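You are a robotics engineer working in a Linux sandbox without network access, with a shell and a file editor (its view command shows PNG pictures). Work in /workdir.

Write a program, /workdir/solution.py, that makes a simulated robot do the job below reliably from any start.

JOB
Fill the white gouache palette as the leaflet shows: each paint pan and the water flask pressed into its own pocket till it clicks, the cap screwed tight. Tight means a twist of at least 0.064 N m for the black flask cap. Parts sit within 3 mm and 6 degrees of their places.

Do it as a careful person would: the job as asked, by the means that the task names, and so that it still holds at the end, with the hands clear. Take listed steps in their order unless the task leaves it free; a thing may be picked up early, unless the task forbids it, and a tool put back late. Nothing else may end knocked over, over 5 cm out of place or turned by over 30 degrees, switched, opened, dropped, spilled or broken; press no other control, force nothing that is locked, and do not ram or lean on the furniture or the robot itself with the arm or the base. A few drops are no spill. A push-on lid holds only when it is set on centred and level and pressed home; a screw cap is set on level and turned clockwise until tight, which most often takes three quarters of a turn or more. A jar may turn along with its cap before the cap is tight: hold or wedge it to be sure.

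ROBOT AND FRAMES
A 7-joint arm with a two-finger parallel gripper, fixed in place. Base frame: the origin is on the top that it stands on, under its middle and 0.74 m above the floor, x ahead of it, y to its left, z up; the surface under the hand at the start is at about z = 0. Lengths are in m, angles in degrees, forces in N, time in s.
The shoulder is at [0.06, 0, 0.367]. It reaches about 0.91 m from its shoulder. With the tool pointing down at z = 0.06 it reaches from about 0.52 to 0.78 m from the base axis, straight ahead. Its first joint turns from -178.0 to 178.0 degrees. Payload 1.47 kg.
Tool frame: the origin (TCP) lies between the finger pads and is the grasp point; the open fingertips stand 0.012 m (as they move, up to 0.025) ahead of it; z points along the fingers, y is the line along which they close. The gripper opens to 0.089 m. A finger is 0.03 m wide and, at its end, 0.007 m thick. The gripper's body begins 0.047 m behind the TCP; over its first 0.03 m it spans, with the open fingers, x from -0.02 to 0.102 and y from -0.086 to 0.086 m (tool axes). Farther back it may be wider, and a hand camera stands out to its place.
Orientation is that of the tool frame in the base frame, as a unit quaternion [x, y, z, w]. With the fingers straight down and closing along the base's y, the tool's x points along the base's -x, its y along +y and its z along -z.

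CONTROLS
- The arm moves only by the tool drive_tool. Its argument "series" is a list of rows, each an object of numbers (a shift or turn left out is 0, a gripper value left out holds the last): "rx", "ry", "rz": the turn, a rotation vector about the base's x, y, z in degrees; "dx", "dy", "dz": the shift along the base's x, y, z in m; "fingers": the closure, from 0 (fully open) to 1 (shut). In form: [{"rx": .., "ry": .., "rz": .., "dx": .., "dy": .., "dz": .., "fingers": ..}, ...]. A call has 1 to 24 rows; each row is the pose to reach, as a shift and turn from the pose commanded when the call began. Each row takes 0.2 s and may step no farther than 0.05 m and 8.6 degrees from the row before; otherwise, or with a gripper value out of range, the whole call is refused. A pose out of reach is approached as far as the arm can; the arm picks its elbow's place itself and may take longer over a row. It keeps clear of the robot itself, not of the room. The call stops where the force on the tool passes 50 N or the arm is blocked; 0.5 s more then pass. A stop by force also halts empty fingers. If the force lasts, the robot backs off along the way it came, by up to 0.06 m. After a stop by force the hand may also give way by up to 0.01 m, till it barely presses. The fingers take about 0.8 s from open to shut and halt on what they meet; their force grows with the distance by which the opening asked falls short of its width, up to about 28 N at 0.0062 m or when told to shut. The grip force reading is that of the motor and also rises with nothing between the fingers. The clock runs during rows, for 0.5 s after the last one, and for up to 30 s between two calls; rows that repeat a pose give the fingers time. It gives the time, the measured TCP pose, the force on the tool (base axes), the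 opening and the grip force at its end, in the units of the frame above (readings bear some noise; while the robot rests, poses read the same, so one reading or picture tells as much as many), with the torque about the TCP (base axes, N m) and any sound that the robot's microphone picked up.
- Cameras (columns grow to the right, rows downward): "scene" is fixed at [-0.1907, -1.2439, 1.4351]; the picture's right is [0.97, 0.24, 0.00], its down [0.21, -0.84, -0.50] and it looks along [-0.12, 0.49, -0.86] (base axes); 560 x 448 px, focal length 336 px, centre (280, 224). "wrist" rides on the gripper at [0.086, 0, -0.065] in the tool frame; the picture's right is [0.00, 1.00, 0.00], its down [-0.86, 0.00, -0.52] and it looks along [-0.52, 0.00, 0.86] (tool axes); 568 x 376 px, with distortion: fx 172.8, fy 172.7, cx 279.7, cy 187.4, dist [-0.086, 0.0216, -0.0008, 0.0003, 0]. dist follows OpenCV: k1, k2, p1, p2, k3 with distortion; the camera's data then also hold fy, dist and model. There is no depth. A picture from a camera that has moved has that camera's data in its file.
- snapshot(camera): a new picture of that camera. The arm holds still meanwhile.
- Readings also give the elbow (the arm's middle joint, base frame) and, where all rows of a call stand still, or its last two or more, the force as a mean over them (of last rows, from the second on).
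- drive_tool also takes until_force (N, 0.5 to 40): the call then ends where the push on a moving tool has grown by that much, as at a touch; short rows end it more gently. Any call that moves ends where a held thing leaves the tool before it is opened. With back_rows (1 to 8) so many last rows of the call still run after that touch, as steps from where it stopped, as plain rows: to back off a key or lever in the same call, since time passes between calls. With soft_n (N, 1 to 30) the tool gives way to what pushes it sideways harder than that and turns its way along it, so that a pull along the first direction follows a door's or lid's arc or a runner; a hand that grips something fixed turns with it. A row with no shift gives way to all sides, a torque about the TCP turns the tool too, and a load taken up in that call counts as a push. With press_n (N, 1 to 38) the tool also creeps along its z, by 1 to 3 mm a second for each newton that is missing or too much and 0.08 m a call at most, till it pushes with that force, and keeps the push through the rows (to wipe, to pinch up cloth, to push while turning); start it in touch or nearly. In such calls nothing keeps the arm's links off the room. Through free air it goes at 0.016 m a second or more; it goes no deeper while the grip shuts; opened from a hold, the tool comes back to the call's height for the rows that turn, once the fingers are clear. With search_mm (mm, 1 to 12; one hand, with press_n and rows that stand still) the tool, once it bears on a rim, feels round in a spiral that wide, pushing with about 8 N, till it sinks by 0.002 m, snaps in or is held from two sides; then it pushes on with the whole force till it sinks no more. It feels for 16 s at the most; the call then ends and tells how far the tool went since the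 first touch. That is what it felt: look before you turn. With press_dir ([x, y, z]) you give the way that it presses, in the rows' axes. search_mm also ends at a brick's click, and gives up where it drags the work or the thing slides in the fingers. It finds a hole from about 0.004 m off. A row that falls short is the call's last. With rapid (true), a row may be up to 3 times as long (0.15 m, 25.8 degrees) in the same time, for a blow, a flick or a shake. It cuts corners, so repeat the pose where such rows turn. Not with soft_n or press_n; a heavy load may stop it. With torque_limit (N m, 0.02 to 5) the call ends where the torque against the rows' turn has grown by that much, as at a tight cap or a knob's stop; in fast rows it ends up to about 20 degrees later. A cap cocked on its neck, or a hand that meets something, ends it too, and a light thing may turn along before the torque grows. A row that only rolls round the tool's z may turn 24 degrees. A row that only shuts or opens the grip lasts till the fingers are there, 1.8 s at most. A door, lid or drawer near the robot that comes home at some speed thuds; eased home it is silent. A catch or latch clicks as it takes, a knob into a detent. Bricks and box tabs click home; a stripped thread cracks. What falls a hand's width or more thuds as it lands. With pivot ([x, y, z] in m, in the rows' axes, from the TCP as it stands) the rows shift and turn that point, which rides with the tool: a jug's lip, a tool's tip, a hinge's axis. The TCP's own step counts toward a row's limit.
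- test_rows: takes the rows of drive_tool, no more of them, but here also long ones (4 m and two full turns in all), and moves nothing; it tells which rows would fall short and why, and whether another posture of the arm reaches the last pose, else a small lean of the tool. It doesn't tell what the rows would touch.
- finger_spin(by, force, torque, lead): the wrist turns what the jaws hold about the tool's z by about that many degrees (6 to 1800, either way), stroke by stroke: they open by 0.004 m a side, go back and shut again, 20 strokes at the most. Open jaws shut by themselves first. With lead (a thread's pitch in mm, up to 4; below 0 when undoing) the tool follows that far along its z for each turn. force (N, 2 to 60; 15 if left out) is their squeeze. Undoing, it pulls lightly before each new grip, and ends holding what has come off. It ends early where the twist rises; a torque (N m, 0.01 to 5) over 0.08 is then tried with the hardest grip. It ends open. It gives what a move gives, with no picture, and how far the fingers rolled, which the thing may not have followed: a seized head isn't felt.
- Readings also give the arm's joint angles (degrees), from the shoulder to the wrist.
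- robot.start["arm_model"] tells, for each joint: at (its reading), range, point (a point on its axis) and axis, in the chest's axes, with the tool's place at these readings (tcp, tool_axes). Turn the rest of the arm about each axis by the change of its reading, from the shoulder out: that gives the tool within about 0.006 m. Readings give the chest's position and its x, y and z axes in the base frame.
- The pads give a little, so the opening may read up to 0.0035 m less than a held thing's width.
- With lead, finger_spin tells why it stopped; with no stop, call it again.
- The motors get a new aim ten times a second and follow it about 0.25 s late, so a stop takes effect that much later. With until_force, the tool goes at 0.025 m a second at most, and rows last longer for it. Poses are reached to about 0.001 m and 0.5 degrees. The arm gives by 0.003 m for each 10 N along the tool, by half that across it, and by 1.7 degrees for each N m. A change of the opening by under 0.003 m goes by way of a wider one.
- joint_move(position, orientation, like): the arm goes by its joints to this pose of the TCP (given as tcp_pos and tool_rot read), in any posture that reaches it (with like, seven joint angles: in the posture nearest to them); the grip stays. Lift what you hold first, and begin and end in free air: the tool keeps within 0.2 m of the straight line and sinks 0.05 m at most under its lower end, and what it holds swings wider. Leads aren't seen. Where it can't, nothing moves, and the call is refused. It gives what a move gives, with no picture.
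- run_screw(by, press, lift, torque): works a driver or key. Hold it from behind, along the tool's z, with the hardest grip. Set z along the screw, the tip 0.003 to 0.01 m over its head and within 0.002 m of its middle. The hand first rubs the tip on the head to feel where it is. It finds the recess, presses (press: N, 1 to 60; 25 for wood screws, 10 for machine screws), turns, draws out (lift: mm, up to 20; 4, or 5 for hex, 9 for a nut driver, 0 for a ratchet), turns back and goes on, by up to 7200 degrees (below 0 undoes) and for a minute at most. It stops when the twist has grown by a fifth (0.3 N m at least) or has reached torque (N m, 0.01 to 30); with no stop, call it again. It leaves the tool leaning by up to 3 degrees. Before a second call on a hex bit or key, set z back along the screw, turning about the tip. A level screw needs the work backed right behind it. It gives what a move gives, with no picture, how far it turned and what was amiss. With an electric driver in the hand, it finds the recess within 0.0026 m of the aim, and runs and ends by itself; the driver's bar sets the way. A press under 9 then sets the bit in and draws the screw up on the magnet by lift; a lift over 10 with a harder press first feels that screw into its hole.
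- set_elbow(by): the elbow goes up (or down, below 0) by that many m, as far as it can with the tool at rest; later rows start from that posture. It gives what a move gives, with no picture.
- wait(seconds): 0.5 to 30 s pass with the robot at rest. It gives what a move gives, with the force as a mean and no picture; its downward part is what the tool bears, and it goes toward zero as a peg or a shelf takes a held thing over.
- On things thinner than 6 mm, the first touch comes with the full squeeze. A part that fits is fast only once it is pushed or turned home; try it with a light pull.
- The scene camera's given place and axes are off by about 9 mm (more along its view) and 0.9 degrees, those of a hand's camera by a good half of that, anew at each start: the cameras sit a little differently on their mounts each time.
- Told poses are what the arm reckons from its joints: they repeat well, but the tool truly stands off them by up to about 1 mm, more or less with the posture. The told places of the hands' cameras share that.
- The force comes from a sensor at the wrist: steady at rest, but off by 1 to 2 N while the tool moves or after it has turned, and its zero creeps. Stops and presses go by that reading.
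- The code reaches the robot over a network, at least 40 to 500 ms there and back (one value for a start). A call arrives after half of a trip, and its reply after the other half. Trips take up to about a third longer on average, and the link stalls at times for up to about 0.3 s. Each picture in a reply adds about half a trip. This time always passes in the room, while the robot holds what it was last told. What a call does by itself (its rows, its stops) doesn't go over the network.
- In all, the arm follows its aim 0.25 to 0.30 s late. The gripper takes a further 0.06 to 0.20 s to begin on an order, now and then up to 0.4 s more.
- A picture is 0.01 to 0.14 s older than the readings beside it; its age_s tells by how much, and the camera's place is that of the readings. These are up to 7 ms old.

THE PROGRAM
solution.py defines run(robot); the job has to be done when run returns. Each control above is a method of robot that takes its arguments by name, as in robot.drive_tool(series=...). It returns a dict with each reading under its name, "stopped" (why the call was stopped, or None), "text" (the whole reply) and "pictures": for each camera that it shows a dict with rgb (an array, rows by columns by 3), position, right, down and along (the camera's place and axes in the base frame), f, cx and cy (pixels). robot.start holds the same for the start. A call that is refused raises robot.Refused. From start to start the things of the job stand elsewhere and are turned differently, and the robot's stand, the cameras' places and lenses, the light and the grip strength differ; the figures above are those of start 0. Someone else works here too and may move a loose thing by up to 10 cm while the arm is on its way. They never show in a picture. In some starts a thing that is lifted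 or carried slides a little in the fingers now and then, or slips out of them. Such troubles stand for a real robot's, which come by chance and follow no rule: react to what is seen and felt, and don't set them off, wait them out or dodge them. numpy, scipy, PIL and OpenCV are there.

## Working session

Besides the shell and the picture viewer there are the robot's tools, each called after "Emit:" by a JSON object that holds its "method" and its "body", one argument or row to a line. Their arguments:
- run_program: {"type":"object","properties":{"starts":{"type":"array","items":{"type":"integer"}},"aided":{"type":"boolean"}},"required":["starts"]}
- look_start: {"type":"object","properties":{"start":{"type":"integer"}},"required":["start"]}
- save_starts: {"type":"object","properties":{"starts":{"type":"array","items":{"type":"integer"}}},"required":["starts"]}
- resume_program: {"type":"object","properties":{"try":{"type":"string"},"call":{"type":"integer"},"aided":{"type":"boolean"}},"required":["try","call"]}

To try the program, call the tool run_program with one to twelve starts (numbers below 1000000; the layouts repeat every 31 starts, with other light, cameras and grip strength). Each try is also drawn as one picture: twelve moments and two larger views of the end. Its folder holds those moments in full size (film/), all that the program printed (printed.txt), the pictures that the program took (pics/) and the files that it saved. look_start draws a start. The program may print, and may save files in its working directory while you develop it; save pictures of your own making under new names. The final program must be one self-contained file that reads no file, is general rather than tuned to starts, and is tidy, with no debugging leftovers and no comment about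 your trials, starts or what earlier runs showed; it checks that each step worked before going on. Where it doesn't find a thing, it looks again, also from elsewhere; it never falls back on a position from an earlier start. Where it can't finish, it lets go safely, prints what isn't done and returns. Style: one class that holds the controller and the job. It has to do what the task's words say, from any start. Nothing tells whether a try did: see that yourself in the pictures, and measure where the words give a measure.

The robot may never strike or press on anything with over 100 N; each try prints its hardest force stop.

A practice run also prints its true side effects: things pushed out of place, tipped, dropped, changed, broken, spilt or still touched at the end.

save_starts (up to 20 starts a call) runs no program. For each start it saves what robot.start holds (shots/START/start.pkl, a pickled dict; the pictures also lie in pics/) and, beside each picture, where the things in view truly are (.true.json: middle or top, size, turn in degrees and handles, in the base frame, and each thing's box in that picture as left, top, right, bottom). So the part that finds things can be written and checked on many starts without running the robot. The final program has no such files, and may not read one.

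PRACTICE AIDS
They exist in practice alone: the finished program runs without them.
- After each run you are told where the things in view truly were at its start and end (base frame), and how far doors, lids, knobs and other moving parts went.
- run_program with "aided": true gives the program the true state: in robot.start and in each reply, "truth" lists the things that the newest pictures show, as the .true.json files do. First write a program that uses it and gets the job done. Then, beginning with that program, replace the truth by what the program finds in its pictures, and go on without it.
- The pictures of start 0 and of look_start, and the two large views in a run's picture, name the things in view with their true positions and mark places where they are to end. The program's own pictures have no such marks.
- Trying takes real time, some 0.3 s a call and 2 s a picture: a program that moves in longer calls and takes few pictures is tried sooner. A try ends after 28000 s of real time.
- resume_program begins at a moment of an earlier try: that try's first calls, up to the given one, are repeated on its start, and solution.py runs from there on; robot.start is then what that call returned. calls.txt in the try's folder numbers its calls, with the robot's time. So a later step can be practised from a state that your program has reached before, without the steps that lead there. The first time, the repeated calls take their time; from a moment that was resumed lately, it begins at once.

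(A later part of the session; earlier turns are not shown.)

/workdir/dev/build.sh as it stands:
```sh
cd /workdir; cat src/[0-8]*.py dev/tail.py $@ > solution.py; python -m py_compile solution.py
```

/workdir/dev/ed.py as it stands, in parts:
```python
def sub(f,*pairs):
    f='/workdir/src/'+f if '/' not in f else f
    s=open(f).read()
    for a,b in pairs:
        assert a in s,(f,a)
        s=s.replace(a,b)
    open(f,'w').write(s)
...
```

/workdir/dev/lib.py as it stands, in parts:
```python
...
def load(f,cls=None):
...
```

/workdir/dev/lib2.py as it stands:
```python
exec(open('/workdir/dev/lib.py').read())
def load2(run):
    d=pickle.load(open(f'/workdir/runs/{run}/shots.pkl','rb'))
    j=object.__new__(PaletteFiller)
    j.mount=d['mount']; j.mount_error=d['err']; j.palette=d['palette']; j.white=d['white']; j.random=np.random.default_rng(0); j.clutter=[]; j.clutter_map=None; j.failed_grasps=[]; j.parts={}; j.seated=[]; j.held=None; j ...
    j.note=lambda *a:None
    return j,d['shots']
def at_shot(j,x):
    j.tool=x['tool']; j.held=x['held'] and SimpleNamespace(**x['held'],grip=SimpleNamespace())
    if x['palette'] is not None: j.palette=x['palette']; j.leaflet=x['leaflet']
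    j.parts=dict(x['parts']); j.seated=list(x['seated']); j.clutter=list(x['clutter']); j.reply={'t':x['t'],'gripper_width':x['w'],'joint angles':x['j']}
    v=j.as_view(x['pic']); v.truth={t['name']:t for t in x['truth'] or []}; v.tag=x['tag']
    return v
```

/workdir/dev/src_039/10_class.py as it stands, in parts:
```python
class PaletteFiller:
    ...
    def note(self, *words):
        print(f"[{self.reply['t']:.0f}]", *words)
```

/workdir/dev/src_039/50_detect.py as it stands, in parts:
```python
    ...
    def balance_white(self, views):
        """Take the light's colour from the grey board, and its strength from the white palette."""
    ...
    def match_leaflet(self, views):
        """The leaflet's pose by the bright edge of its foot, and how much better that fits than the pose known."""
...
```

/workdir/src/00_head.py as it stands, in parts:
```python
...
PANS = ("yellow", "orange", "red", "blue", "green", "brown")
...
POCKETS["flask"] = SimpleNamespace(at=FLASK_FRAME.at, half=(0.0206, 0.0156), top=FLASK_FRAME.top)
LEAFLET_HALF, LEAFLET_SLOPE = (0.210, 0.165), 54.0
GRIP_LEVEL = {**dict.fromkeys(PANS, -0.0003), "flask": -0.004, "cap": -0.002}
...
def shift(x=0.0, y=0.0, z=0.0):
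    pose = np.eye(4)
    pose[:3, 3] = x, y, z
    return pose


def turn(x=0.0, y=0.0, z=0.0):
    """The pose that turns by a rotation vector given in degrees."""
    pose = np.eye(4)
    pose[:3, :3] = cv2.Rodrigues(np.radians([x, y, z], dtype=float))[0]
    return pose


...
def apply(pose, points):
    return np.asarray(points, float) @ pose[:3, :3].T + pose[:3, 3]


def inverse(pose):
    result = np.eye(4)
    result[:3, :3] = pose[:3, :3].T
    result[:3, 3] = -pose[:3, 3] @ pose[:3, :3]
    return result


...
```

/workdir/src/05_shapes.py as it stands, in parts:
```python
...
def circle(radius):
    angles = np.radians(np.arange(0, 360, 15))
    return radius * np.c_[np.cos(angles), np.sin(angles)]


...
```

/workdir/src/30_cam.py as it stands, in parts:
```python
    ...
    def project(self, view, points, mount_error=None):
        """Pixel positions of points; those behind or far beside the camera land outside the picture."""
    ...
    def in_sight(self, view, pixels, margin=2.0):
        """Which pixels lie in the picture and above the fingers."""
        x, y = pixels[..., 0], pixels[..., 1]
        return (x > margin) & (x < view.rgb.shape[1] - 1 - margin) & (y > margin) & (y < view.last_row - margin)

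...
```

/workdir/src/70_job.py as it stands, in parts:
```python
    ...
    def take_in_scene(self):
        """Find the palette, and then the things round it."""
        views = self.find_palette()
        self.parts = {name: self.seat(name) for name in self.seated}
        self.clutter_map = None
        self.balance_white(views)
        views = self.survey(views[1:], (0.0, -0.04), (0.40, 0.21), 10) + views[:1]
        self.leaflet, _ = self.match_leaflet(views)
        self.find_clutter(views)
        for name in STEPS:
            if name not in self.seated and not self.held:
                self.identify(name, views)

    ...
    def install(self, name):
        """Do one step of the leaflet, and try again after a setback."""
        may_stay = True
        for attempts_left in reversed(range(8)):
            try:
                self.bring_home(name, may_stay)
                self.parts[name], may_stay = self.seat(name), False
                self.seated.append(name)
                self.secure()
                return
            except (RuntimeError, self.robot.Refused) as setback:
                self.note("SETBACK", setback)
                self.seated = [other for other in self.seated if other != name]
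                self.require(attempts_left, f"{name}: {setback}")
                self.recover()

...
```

Emit:
{"method": "resume_program", "body": {
  "try": "044_start335",
  "call": 40,
  "aided": true
}}

```text
start 335: the program ran to its end; ended at 82 s after 46 calls; force stops 0; side effects: none; picture: runs/045_start335/film.png
truly, at the start (base frame, m): yellow paint pan middle [0.185, -0.386, 0.016], turned -102.0 degrees; red paint pan middle [0.353, -0.083, 0.016], turned 165.0 degrees; blue paint pan middle [0.366, -0.24, 0.016], turned 176.0 degrees; green paint pan middle [0.326, -0.592, 0.016], turned -160.0 degrees; brown paint pan middle [0.193, -0.244, 0.016], turned 11.0 degrees; water flask middle [0.195, -0.668, 0.026], turned 88.0 degrees; black flask cap middle [0.253, -0.661, 0.008], turned -152.0 degrees; gouache set leaflet middle [0.541, -0.263, 0.133], turned -90.0 degrees; white gouache palette middle [0.28, -0.31, 0.02], turned -90.0 degrees; gouache work board middle [0.28, -0.31, 0.008], turned -90.0 degrees
truly, at the end (base frame, m): yellow paint pan middle [0.185, -0.386, 0.016], turned -102.0 degrees; red paint pan middle [0.353, -0.083, 0.016], turned 165.0 degrees; green paint pan middle [0.326, -0.592, 0.016], turned -160.0 degrees; water flask middle [0.195, -0.668, 0.026], turned 88.0 degrees; black flask cap middle [0.253, -0.661, 0.008], turned -152.0 degrees; teal t-shirt middle [0.428, 0.204, 0.036], its own corners (two of the hem, then the upper outer ends) [[0.419, 0.222, 0.025], [0.413, 0.201, 0.005], [0.488, 0.185, 0.005], [0.323, 0.18, 0.012]], the middle of its top edge [0.424, 0.142, 0.005], 19% lying open; sample basket middle [0.42, 0.2, 0.03], turned -90.0 degrees; gouache set leaflet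 middle [0.546, -0.261, 0.133], turned -90.0 degrees; white gouache palette middle [0.28, -0.31, 0.02], turned -90.0 degrees; gouache work board middle [0.28, -0.31, 0.008], turned -90.0 degrees
0 [ 0.257 -0.649  0.215] [ 0.5 -0.1  0.3] [0.   0.07 0.01] None 
1 [ 0.288 -0.627  0.216] [ 0.3 -0.2  0. ] [0.02 0.05 0.  ] None 
2 [ 0.317 -0.602  0.215] [ 0.3  0.1 -0.2] [-0.02  0.04  0.  ] None 
3 [ 0.345 -0.576  0.215] [ 0.2 -0.1  0.1] [0.   0.02 0.  ] None 
4 [ 0.369 -0.551  0.216] [ 0.4 -0.3  0.2] [0.03 0.05 0.  ] None 
5 [ 0.393 -0.522  0.215] [ 0.4 -0.4  0.1] [0.05 0.05 0.01] None 
6 [ 0.414 -0.494  0.216] [ 0.3 -0.1  0.1] [0.   0.03 0.  ] None 
7 [ 0.433 -0.465  0.215] [ 0.3 -0.6  0.3] [0.08 0.04 0.  ] None 
8 [ 0.45  -0.435  0.215] [ 0.2 -0.3  0.3] [0.02 0.03 0.  ] None [[0.541, -0.263, 0.133]]
9 [ 0.464 -0.405  0.216] [ 0.6 -0.2 -0.1] [0.02 0.08 0.  ] None [[0.541, -0.263, 0.133]]
10 [ 0.476 -0.374  0.215] [ 0.4 -0.2  0.1] [0.02 0.05 0.  ] None [[0.541, -0.263, 0.133]]
11 [ 0.487 -0.344  0.215] [ 0.4 -0.1  0.1] [0.   0.06 0.  ] None [[0.541, -0.263, 0.133]]
12 [ 0.496 -0.313  0.215] [ 0.2 -0.2 -0.1] [0.01 0.03 0.  ] None [[0.541, -0.263, 0.133]]
13 [ 0.501 -0.282  0.215] [ 0.1 -0.4  0. ] [0.05 0.02 0.  ] None [[0.541, -0.263, 0.133]]
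14 [ 0.507 -0.252  0.216] [-1.  -0.4  2.4] [ 0.02 -0.08 -0.01] None [[0.543, -0.262, 0.133]]
15 [ 0.509 -0.222  0.215] [0.  0.  0.5] [0.01 0.02 0.01] None [[0.545, -0.261, 0.133]]
16 [ 0.51  -0.192  0.215] [-0.1  0.   0.5] [0.   0.01 0.  ] None [[0.546, -0.261, 0.133]]
17 [ 0.507 -0.164  0.215] [ 0.  -0.2  0.1] [ 0.02 -0.01  0.  ] None [[0.546, -0.261, 0.133]]
18 [ 0.505 -0.135  0.215] [ 0.2 -0.3  0.2] [0.02 0.03 0.  ] None [[0.546, -0.261, 0.133]]
19 [ 0.5   -0.109  0.216] [ 0.4 -0.4  0.1] [0.04 0.06 0.  ] None [[0.546, -0.261, 0.133]]
20 [ 0.494 -0.081  0.215] [ 0.6 -0.2  0.3] [0.01 0.08 0.  ] None [[0.546, -0.261, 0.133]]
21 [ 0.486 -0.057  0.215] [ 0.6 -0.1  0.1] [0.   0.08 0.  ] None [[0.546, -0.261, 0.133]]
22 [ 0.476 -0.032  0.215] [0.5 0.  0.2] [-0.01  0.07  0.  ] None [[0.546, -0.261, 0.133]]
23 [ 0.466 -0.01   0.215] [ 0.  -0.1 -0.1] [0. 0. 0.] None [[0.546, -0.261, 0.133]]
24 [0.454 0.012 0.215] [ 0.2 -0.3  0.4] [0.02 0.02 0.  ] None [[0.546, -0.261, 0.133]]
25 [0.441 0.032 0.215] [ 0.3 -0.2  0. ] [0.01 0.04 0.  ] None [[0.546, -0.261, 0.133]]
26 [0.441 0.033 0.216] [ 0.3 -0.3  0.2] [ 0.03  0.04 -0.01] None [[0.546, -0.261, 0.133]]
```

```bash
cd /workdir; sh dev/build.sh; cat > dev/t_slope.py <<'E'
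exec(open('/workdir/dev/lib2.py').read())
r='044_start335'
j,S=load2(r)
ims=[]
for k in (0,2,6,9):
    x=S[k]; v=at_shot(j,x)
    t=next(t for t in S[0]['truth'] if 'leaflet' in t['name'])
    L=shift(*t['centre'][:2])@turn(z=t['yaw'])@shift(y=-0.097)
    im=cv2.resize(v.rgb.astype(np.uint8),None,fx=1.6,fy=1.6,interpolation=cv2.INTER_CUBIC)
    for slope,length,col in ((54,0.33,(255,0,0)),(62,0.30,(0,255,0))):
        c=np.array([[-.21,0,0],[.21,0,0],[.21,length,0],[-.21,length,0],[-.21,0,0]])
        pts=np.vstack([np.linspace(a,b,30) for a,b in zip(c,c[1:])])
        px=j.project(v,apply(L@turn(x=slope),pts))*1.6
        for p in px:
            if abs(p).max()<3000: cv2.circle(im,tuple(p.round().astype(int)),1,col,-1)
    ims.append(im)
cv2.imwrite('v.png',np.vstack([np.hstack(ims[:2]),np.hstack(ims[2:])])[...,::-1])
E
python dev/t_slope.py
```

```text
(no output)
```

View /workdir/v.png

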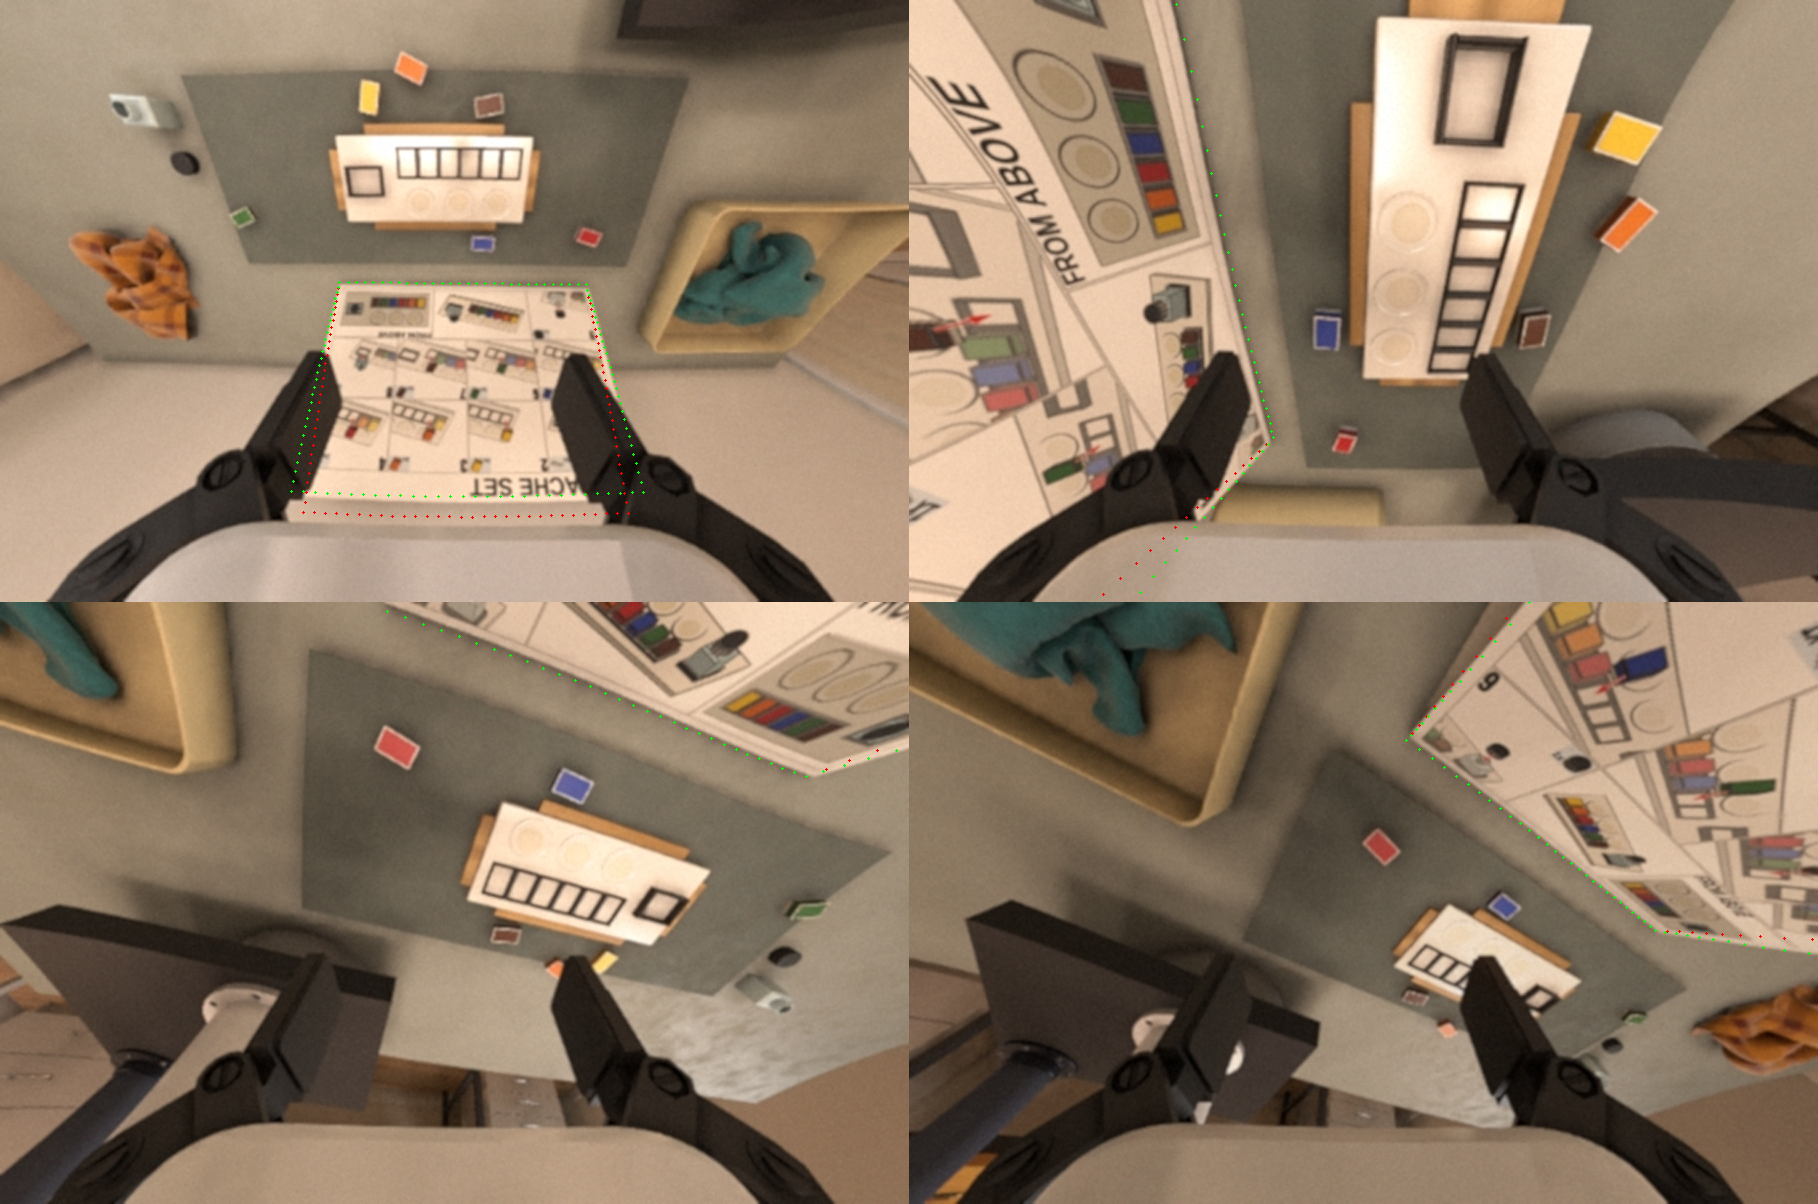

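```bash
cd /workdir; cat > dev/t_slope2.py <<'E'
exec(open('/workdir/dev/lib2.py').read())
import os,json,collections
c=collections.Counter()
for f in glob.glob('shots/*/pics/*.true.json')+glob.glob('pics/**/*.true.json',recursive=True):
    d=json.load(open(f)); d=d if isinstance(d,list) else d.get('things',d.get('truth',[]))
    for t in d:
        if 'leaflet' in t['name']: c[(tuple(t['size']),t['centre'][2])]+=1
print(c)
res=[]
for r in sorted(glob.glob('runs/04[24]_*')+glob.glob('runs/039_*')):
    j,S=load2(r[5:])
    t=next((t for x in S for t in x['truth'] or [] if 'leaflet' in t['name']),None)
    if t is None: continue
    L=shift(*t['centre'][:2])@turn(z=t['yaw'])@shift(y=-0.097)
    slopes=np.arange(50,72,0.5); sc=np.zeros(len(slopes)); 
    for x in S[:14]:
        v=at_shot(j,x); g=v.rgb.mean(axis=2)
        for i,s in enumerate(slopes):
            for side in (-1,1):
                l=np.linspace(0.05,0.29,40)
                a,b=(j.project(v,apply(L@turn(x=s),np.c_[np.full(40,side*(0.21+e)),l,0*l])) for e in (-0.003,0.003))
                ok=j.in_sight(v,a)&j.in_sight(v,b)
                if ok.any(): sc[i]+=np.clip(map_coordinates(g,a[ok].T[::-1],order=1)-map_coordinates(g,b[ok].T[::-1],order=1),-40,40).sum()
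    print(r[5:],t['size'],slopes[sc.argmax()],round(sc.max()))
E
python dev/t_slope2.py
```

```text
Counter({((0.42, 0.193, 0.265), 0.133): 44})
039_start110 [0.42, 0.193, 0.265] 61.5 1861
039_start112 [0.42, 0.193, 0.265] 58.5 3400
039_start115 [0.42, 0.193, 0.265] 58.0 1400
039_start116 [0.42, 0.193, 0.265] 60.0 2240
039_start117 [0.42, 0.193, 0.265] 64.5 2428
039_start119 [0.42, 0.193, 0.265] 61.0 2954
039_start120 [0.42, 0.193, 0.265] 63.0 4000
039_start123 [0.42, 0.193, 0.265] 59.5 1320
039_start127 [0.42, 0.193, 0.265] 60.0 3520
039_start131 [0.42, 0.193, 0.265] 62.0 2520
039_start75 [0.42, 0.193, 0.265] 61.5 1548
039_start85 [0.42, 0.193, 0.265] 61.5 2840
042_start115 [0.42, 0.193, 0.265] 58.0 1440
042_start200 [0.42, 0.193, 0.265] 59.5 1320
042_start201 [0.42, 0.193, 0.265] 60.5 1920
042_start202 [0.42, 0.193, 0.265] 64.5 3680
042_start204 [0.42, 0.193, 0.265] 64.0 3035
042_start206 [0.42, 0.193, 0.265] 62.0 1640
042_start207 [0.42, 0.193, 0.265] 63.0 3320
042_start218 [0.42, 0.193, 0.265] 61.0 2332
042_start219 [0.42, 0.193, 0.265] 61.0 2637
042_start226 [0.42, 0.193, 0.265] 56.5 1040
042_start227 [0.42, 0.193, 0.265] 62.0 2560
042_start229 [0.42, 0.193, 0.265] 60.0 2840
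044_start333 [0.42, 0.193, 0.265] 63.5 3435
044_start334 [0.42, 0.193, 0.265] 61.5 4720
044_start335 [0.42, 0.193, 0.265] 61.5 2760
```

```bash
cd /workdir; cat > dev/e50.py <<'E'
exec(open('/workdir/dev/ed.py').read())
sub('src/00_head.py',("LEAFLET_HALF, LEAFLET_SLOPE = (0.210, 0.165), 54.0","LEAFLET_HALF, LEAFLET_SLOPE = (0.210, 0.150), 62.0"))
sub('src/70_job.py',("""        self.balance_white(views)
        views = self.survey""","""        self.balance_white(views)
        self.leaflet, _ = self.match_leaflet(views)
        views = self.survey"""),
("""                self.note("SETBACK", setback)
""","""                print(f"Setback with the {name}{' pan' * (name in PANS)}: {setback}.")
                self.note("SETBACK", setback)
"""))
E
cat dev/ed.py; python dev/e50.py; sh dev/build.sh
cat > dev/t_early.py <<'E'
exec(open('/workdir/dev/lib2.py').read())
for r in sorted(glob.glob('runs/04[24]_*')+glob.glob('runs/039_*')):
    j,S=load2(r[5:]); pal=j.palette
    t=next((t for x in S for t in x['truth'] or [] if 'leaflet' in t['name']),None)
    L=shift(*t['centre'][:2])@turn(z=t['yaw'])@shift(y=-0.097)
    out=[]
    known=pal@shift(y=0.15)
    for tags in (('find_palette','calibrate'),('find_palette','calibrate','survey')):
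        views=[at_shot(j,x) for x in S[:16] if x['tag'] in tags and x['step']=='yellow']
        j.palette=pal; j.leaflet=known
        known,_=j.match_leaflet(views)
        e=inverse(L)@known; out.append(((e[:2,3]*1e3).round().tolist(),round(np.degrees(np.arctan2(e[1,0],e[0,0])),1)))
    print(r[5:],out)
E
python dev/t_early.py; cat dev/t_margin.py
```

```text
def sub(f,*pairs):
    f='/workdir/src/'+f if '/' not in f else f
    s=open(f).read()
    for a,b in pairs:
        assert a in s,(f,a)
        s=s.replace(a,b)
    open(f,'w').write(s)
def between(f,a,b,new):
    f='/workdir/src/'+f if '/' not in f else f
    s=open(f).read(); i=s.index(a); k=s.index(b,i) if b else len(s)
    open(f,'w').write(s[:i]+new+s[k:])
039_start110 [([5.0, 2.0], np.float64(1.0)), ([1.0, -2.0], np.float64(0.5))]
039_start112 [([4.0, 0.0], np.float64(-0.8)), ([3.0, 1.0], np.float64(0.2))]
039_start115 [([8.0, 1.0], np.float64(0.4)), ([1.0, 1.0], np.float64(-0.1))]
039_start116 [([-0.0, 4.0], np.float64(-0.2)), ([2.0, 4.0], np.float64(-0.2))]
039_start117 [([9.0, 0.0], np.float64(0.3)), ([-1.0, 1.0], np.float64(-0.2))]
039_start119 [([9.0, 1.0], np.float64(0.5)), ([4.0, 0.0], np.float64(-0.0))]
039_start120 [([11.0, -1.0], np.float64(1.0)), ([3.0, -1.0], np.float64(0.5))]
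039_start123 [([-9.0, 2.0], np.float64(-0.2)), ([1.0, -0.0], np.float64(-0.2))]
039_start127 [([0.0, 1.0], np.float64(0.4)), ([0.0, 1.0], np.float64(0.4))]
039_start131 [([-0.0, 0.0], np.float64(0.3)), ([4.0, 0.0], np.float64(0.3))]
039_start75 [([10.0, 2.0], np.float64(0.6)), ([-1.0, -2.0], np.float64(0.1))]
039_start85 [([2.0, 2.0], np.float64(-0.3)), ([2.0, 0.0], np.float64(-0.3))]
042_start115 [([4.0, 1.0], np.float64(0.1)), ([2.0, 1.0], np.float64(0.1))]
042_start200 [([7.0, 2.0], np.float64(0.1)), ([7.0, 2.0], np.float64(0.1))]
042_start201 [([-5.0, 1.0], np.float64(-0.1)), ([1.0, 1.0], np.float64(-0.1))]
042_start202 [([-1.0, -1.0], np.float64(-0.1)), ([1.0, 1.0], np.float64(-0.1))]
042_start204 [([5.0, 1.0], np.float64(-0.6)), ([3.0, -2.0], np.float64(-0.1))]
042_start206 [([-10.0, 5.0], np.float64(-0.0)), ([2.0, 1.0], np.float64(-0.0))]
042_start207 [([-1.0, 1.0], np.float64(1.5)), ([2.0, -2.0], np.float64(0.0))]
042_start218 [([7.0, 4.0], np.float64(-0.1)), ([-2.0, -0.0], np.float64(0.4))]
042_start219 [([8.0, 2.0], np.float64(0.2)), ([-2.0, 0.0], np.float64(0.2))]
042_start226 [([-3.0, -2.0], np.float64(-0.2)), ([0.0, 0.0], np.float64(0.3))]
042_start227 [([-5.0, 2.0], np.float64(0.1)), ([-1.0, 0.0], np.float64(0.1))]
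042_start229 [([0.0, 2.0], np.float64(-0.1)), ([0.0, 2.0], np.float64(-0.1))]
044_start333 [([1.0, -0.0], np.float64(0.2)), ([1.0, -2.0], np.float64(0.2))]
044_start334 [([9.0, 0.0], np.float64(0.4)), ([3.0, -1.0], np.float64(-0.1))]
044_start335 [([2.0, -1.0], np.float64(-0.1)), ([-2.0, 1.0], np.float64(-0.1))]
exec(open('/workdir/dev/lib2.py').read())
import os,time
from multiprocessing import Pool
def best(j,n):
    tried=[]
    for cost,grip in j.plan_grasps(n):
        tool=j.parts[n]@grip.tool
        if all(np.linalg.norm(rotation_between(tool,o))>3 for o in tried):
            tried.append(tool)
            if j.route(tool@shift(z=-STAND_OFF),[tool]) is not None: return round(cost,1),len(tried),grip.spin,np.round(grip.kind,4).tolist()
            if len(tried)>30: break
    return (np.inf,len(tried))
def one(r):
    j,S=load2(r[5:]); d=pickle.load(open(r+'/shots.pkl','rb')); st=int(r.split('start')[1])
    j.arm_model={k:np.array(v) for k,v in pickle.load(open(f'/workdir/shots/{st%31}/start.pkl','rb'))['arm_model'].items()}
    j.in_reach=lambda p:True; rng=np.random.default_rng(1)
    k=next((i for i,s in enumerate(S) if s['tag']=='look_closely'),None)
    at_shot(j,S[k]); out=[]
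    for n in STEPS:
        if n in j.parts:
            p0=j.parts[n]; x,y=p0[:2,3]
            easy=placed(pointing_down(0),apply(turn(z=min(np.degrees(np.arctan2(y,x)),70)),[np.clip(np.hypot(x,y),0.36,0.6),0,0.2])); easy=easy@turn(z=-j.posture(easy).roll)
            j.tool=easy; j.reply['joint angles']=j.posture(easy).joints.tolist(); j.reply['gripper_width']=0.04
            b=[best(j,n)]
            if b[0][0]>8:
                for _ in range(4):
                    j.parts[n]=placed(turn(z=rng.normal()*2)@p0,p0[:3,3]+rng.normal(size=3)*[0.0008,0.0008,0]); b.append(best(j,n))
                print(st%31,r[5:],n,p0[:2,3].round(2),round(angle_between(p0[:3,2],UP)),b[0],[x[:2] for x in b[1:]],flush=True)
        else: print(st%31,r[5:],n,'not known',flush=True)
        j.parts[n]=j.seat(n); j.seated.append(n)
runs={}
for r in sorted(glob.glob('runs/03[2468]_*')):
    if os.path.exists(r+'/shots.pkl'): runs[int(r.split('start')[1])%31]=r
with Pool(2) as p: p.map(one,[runs[k] for k in sorted(runs)],1)
print(len(runs))
```

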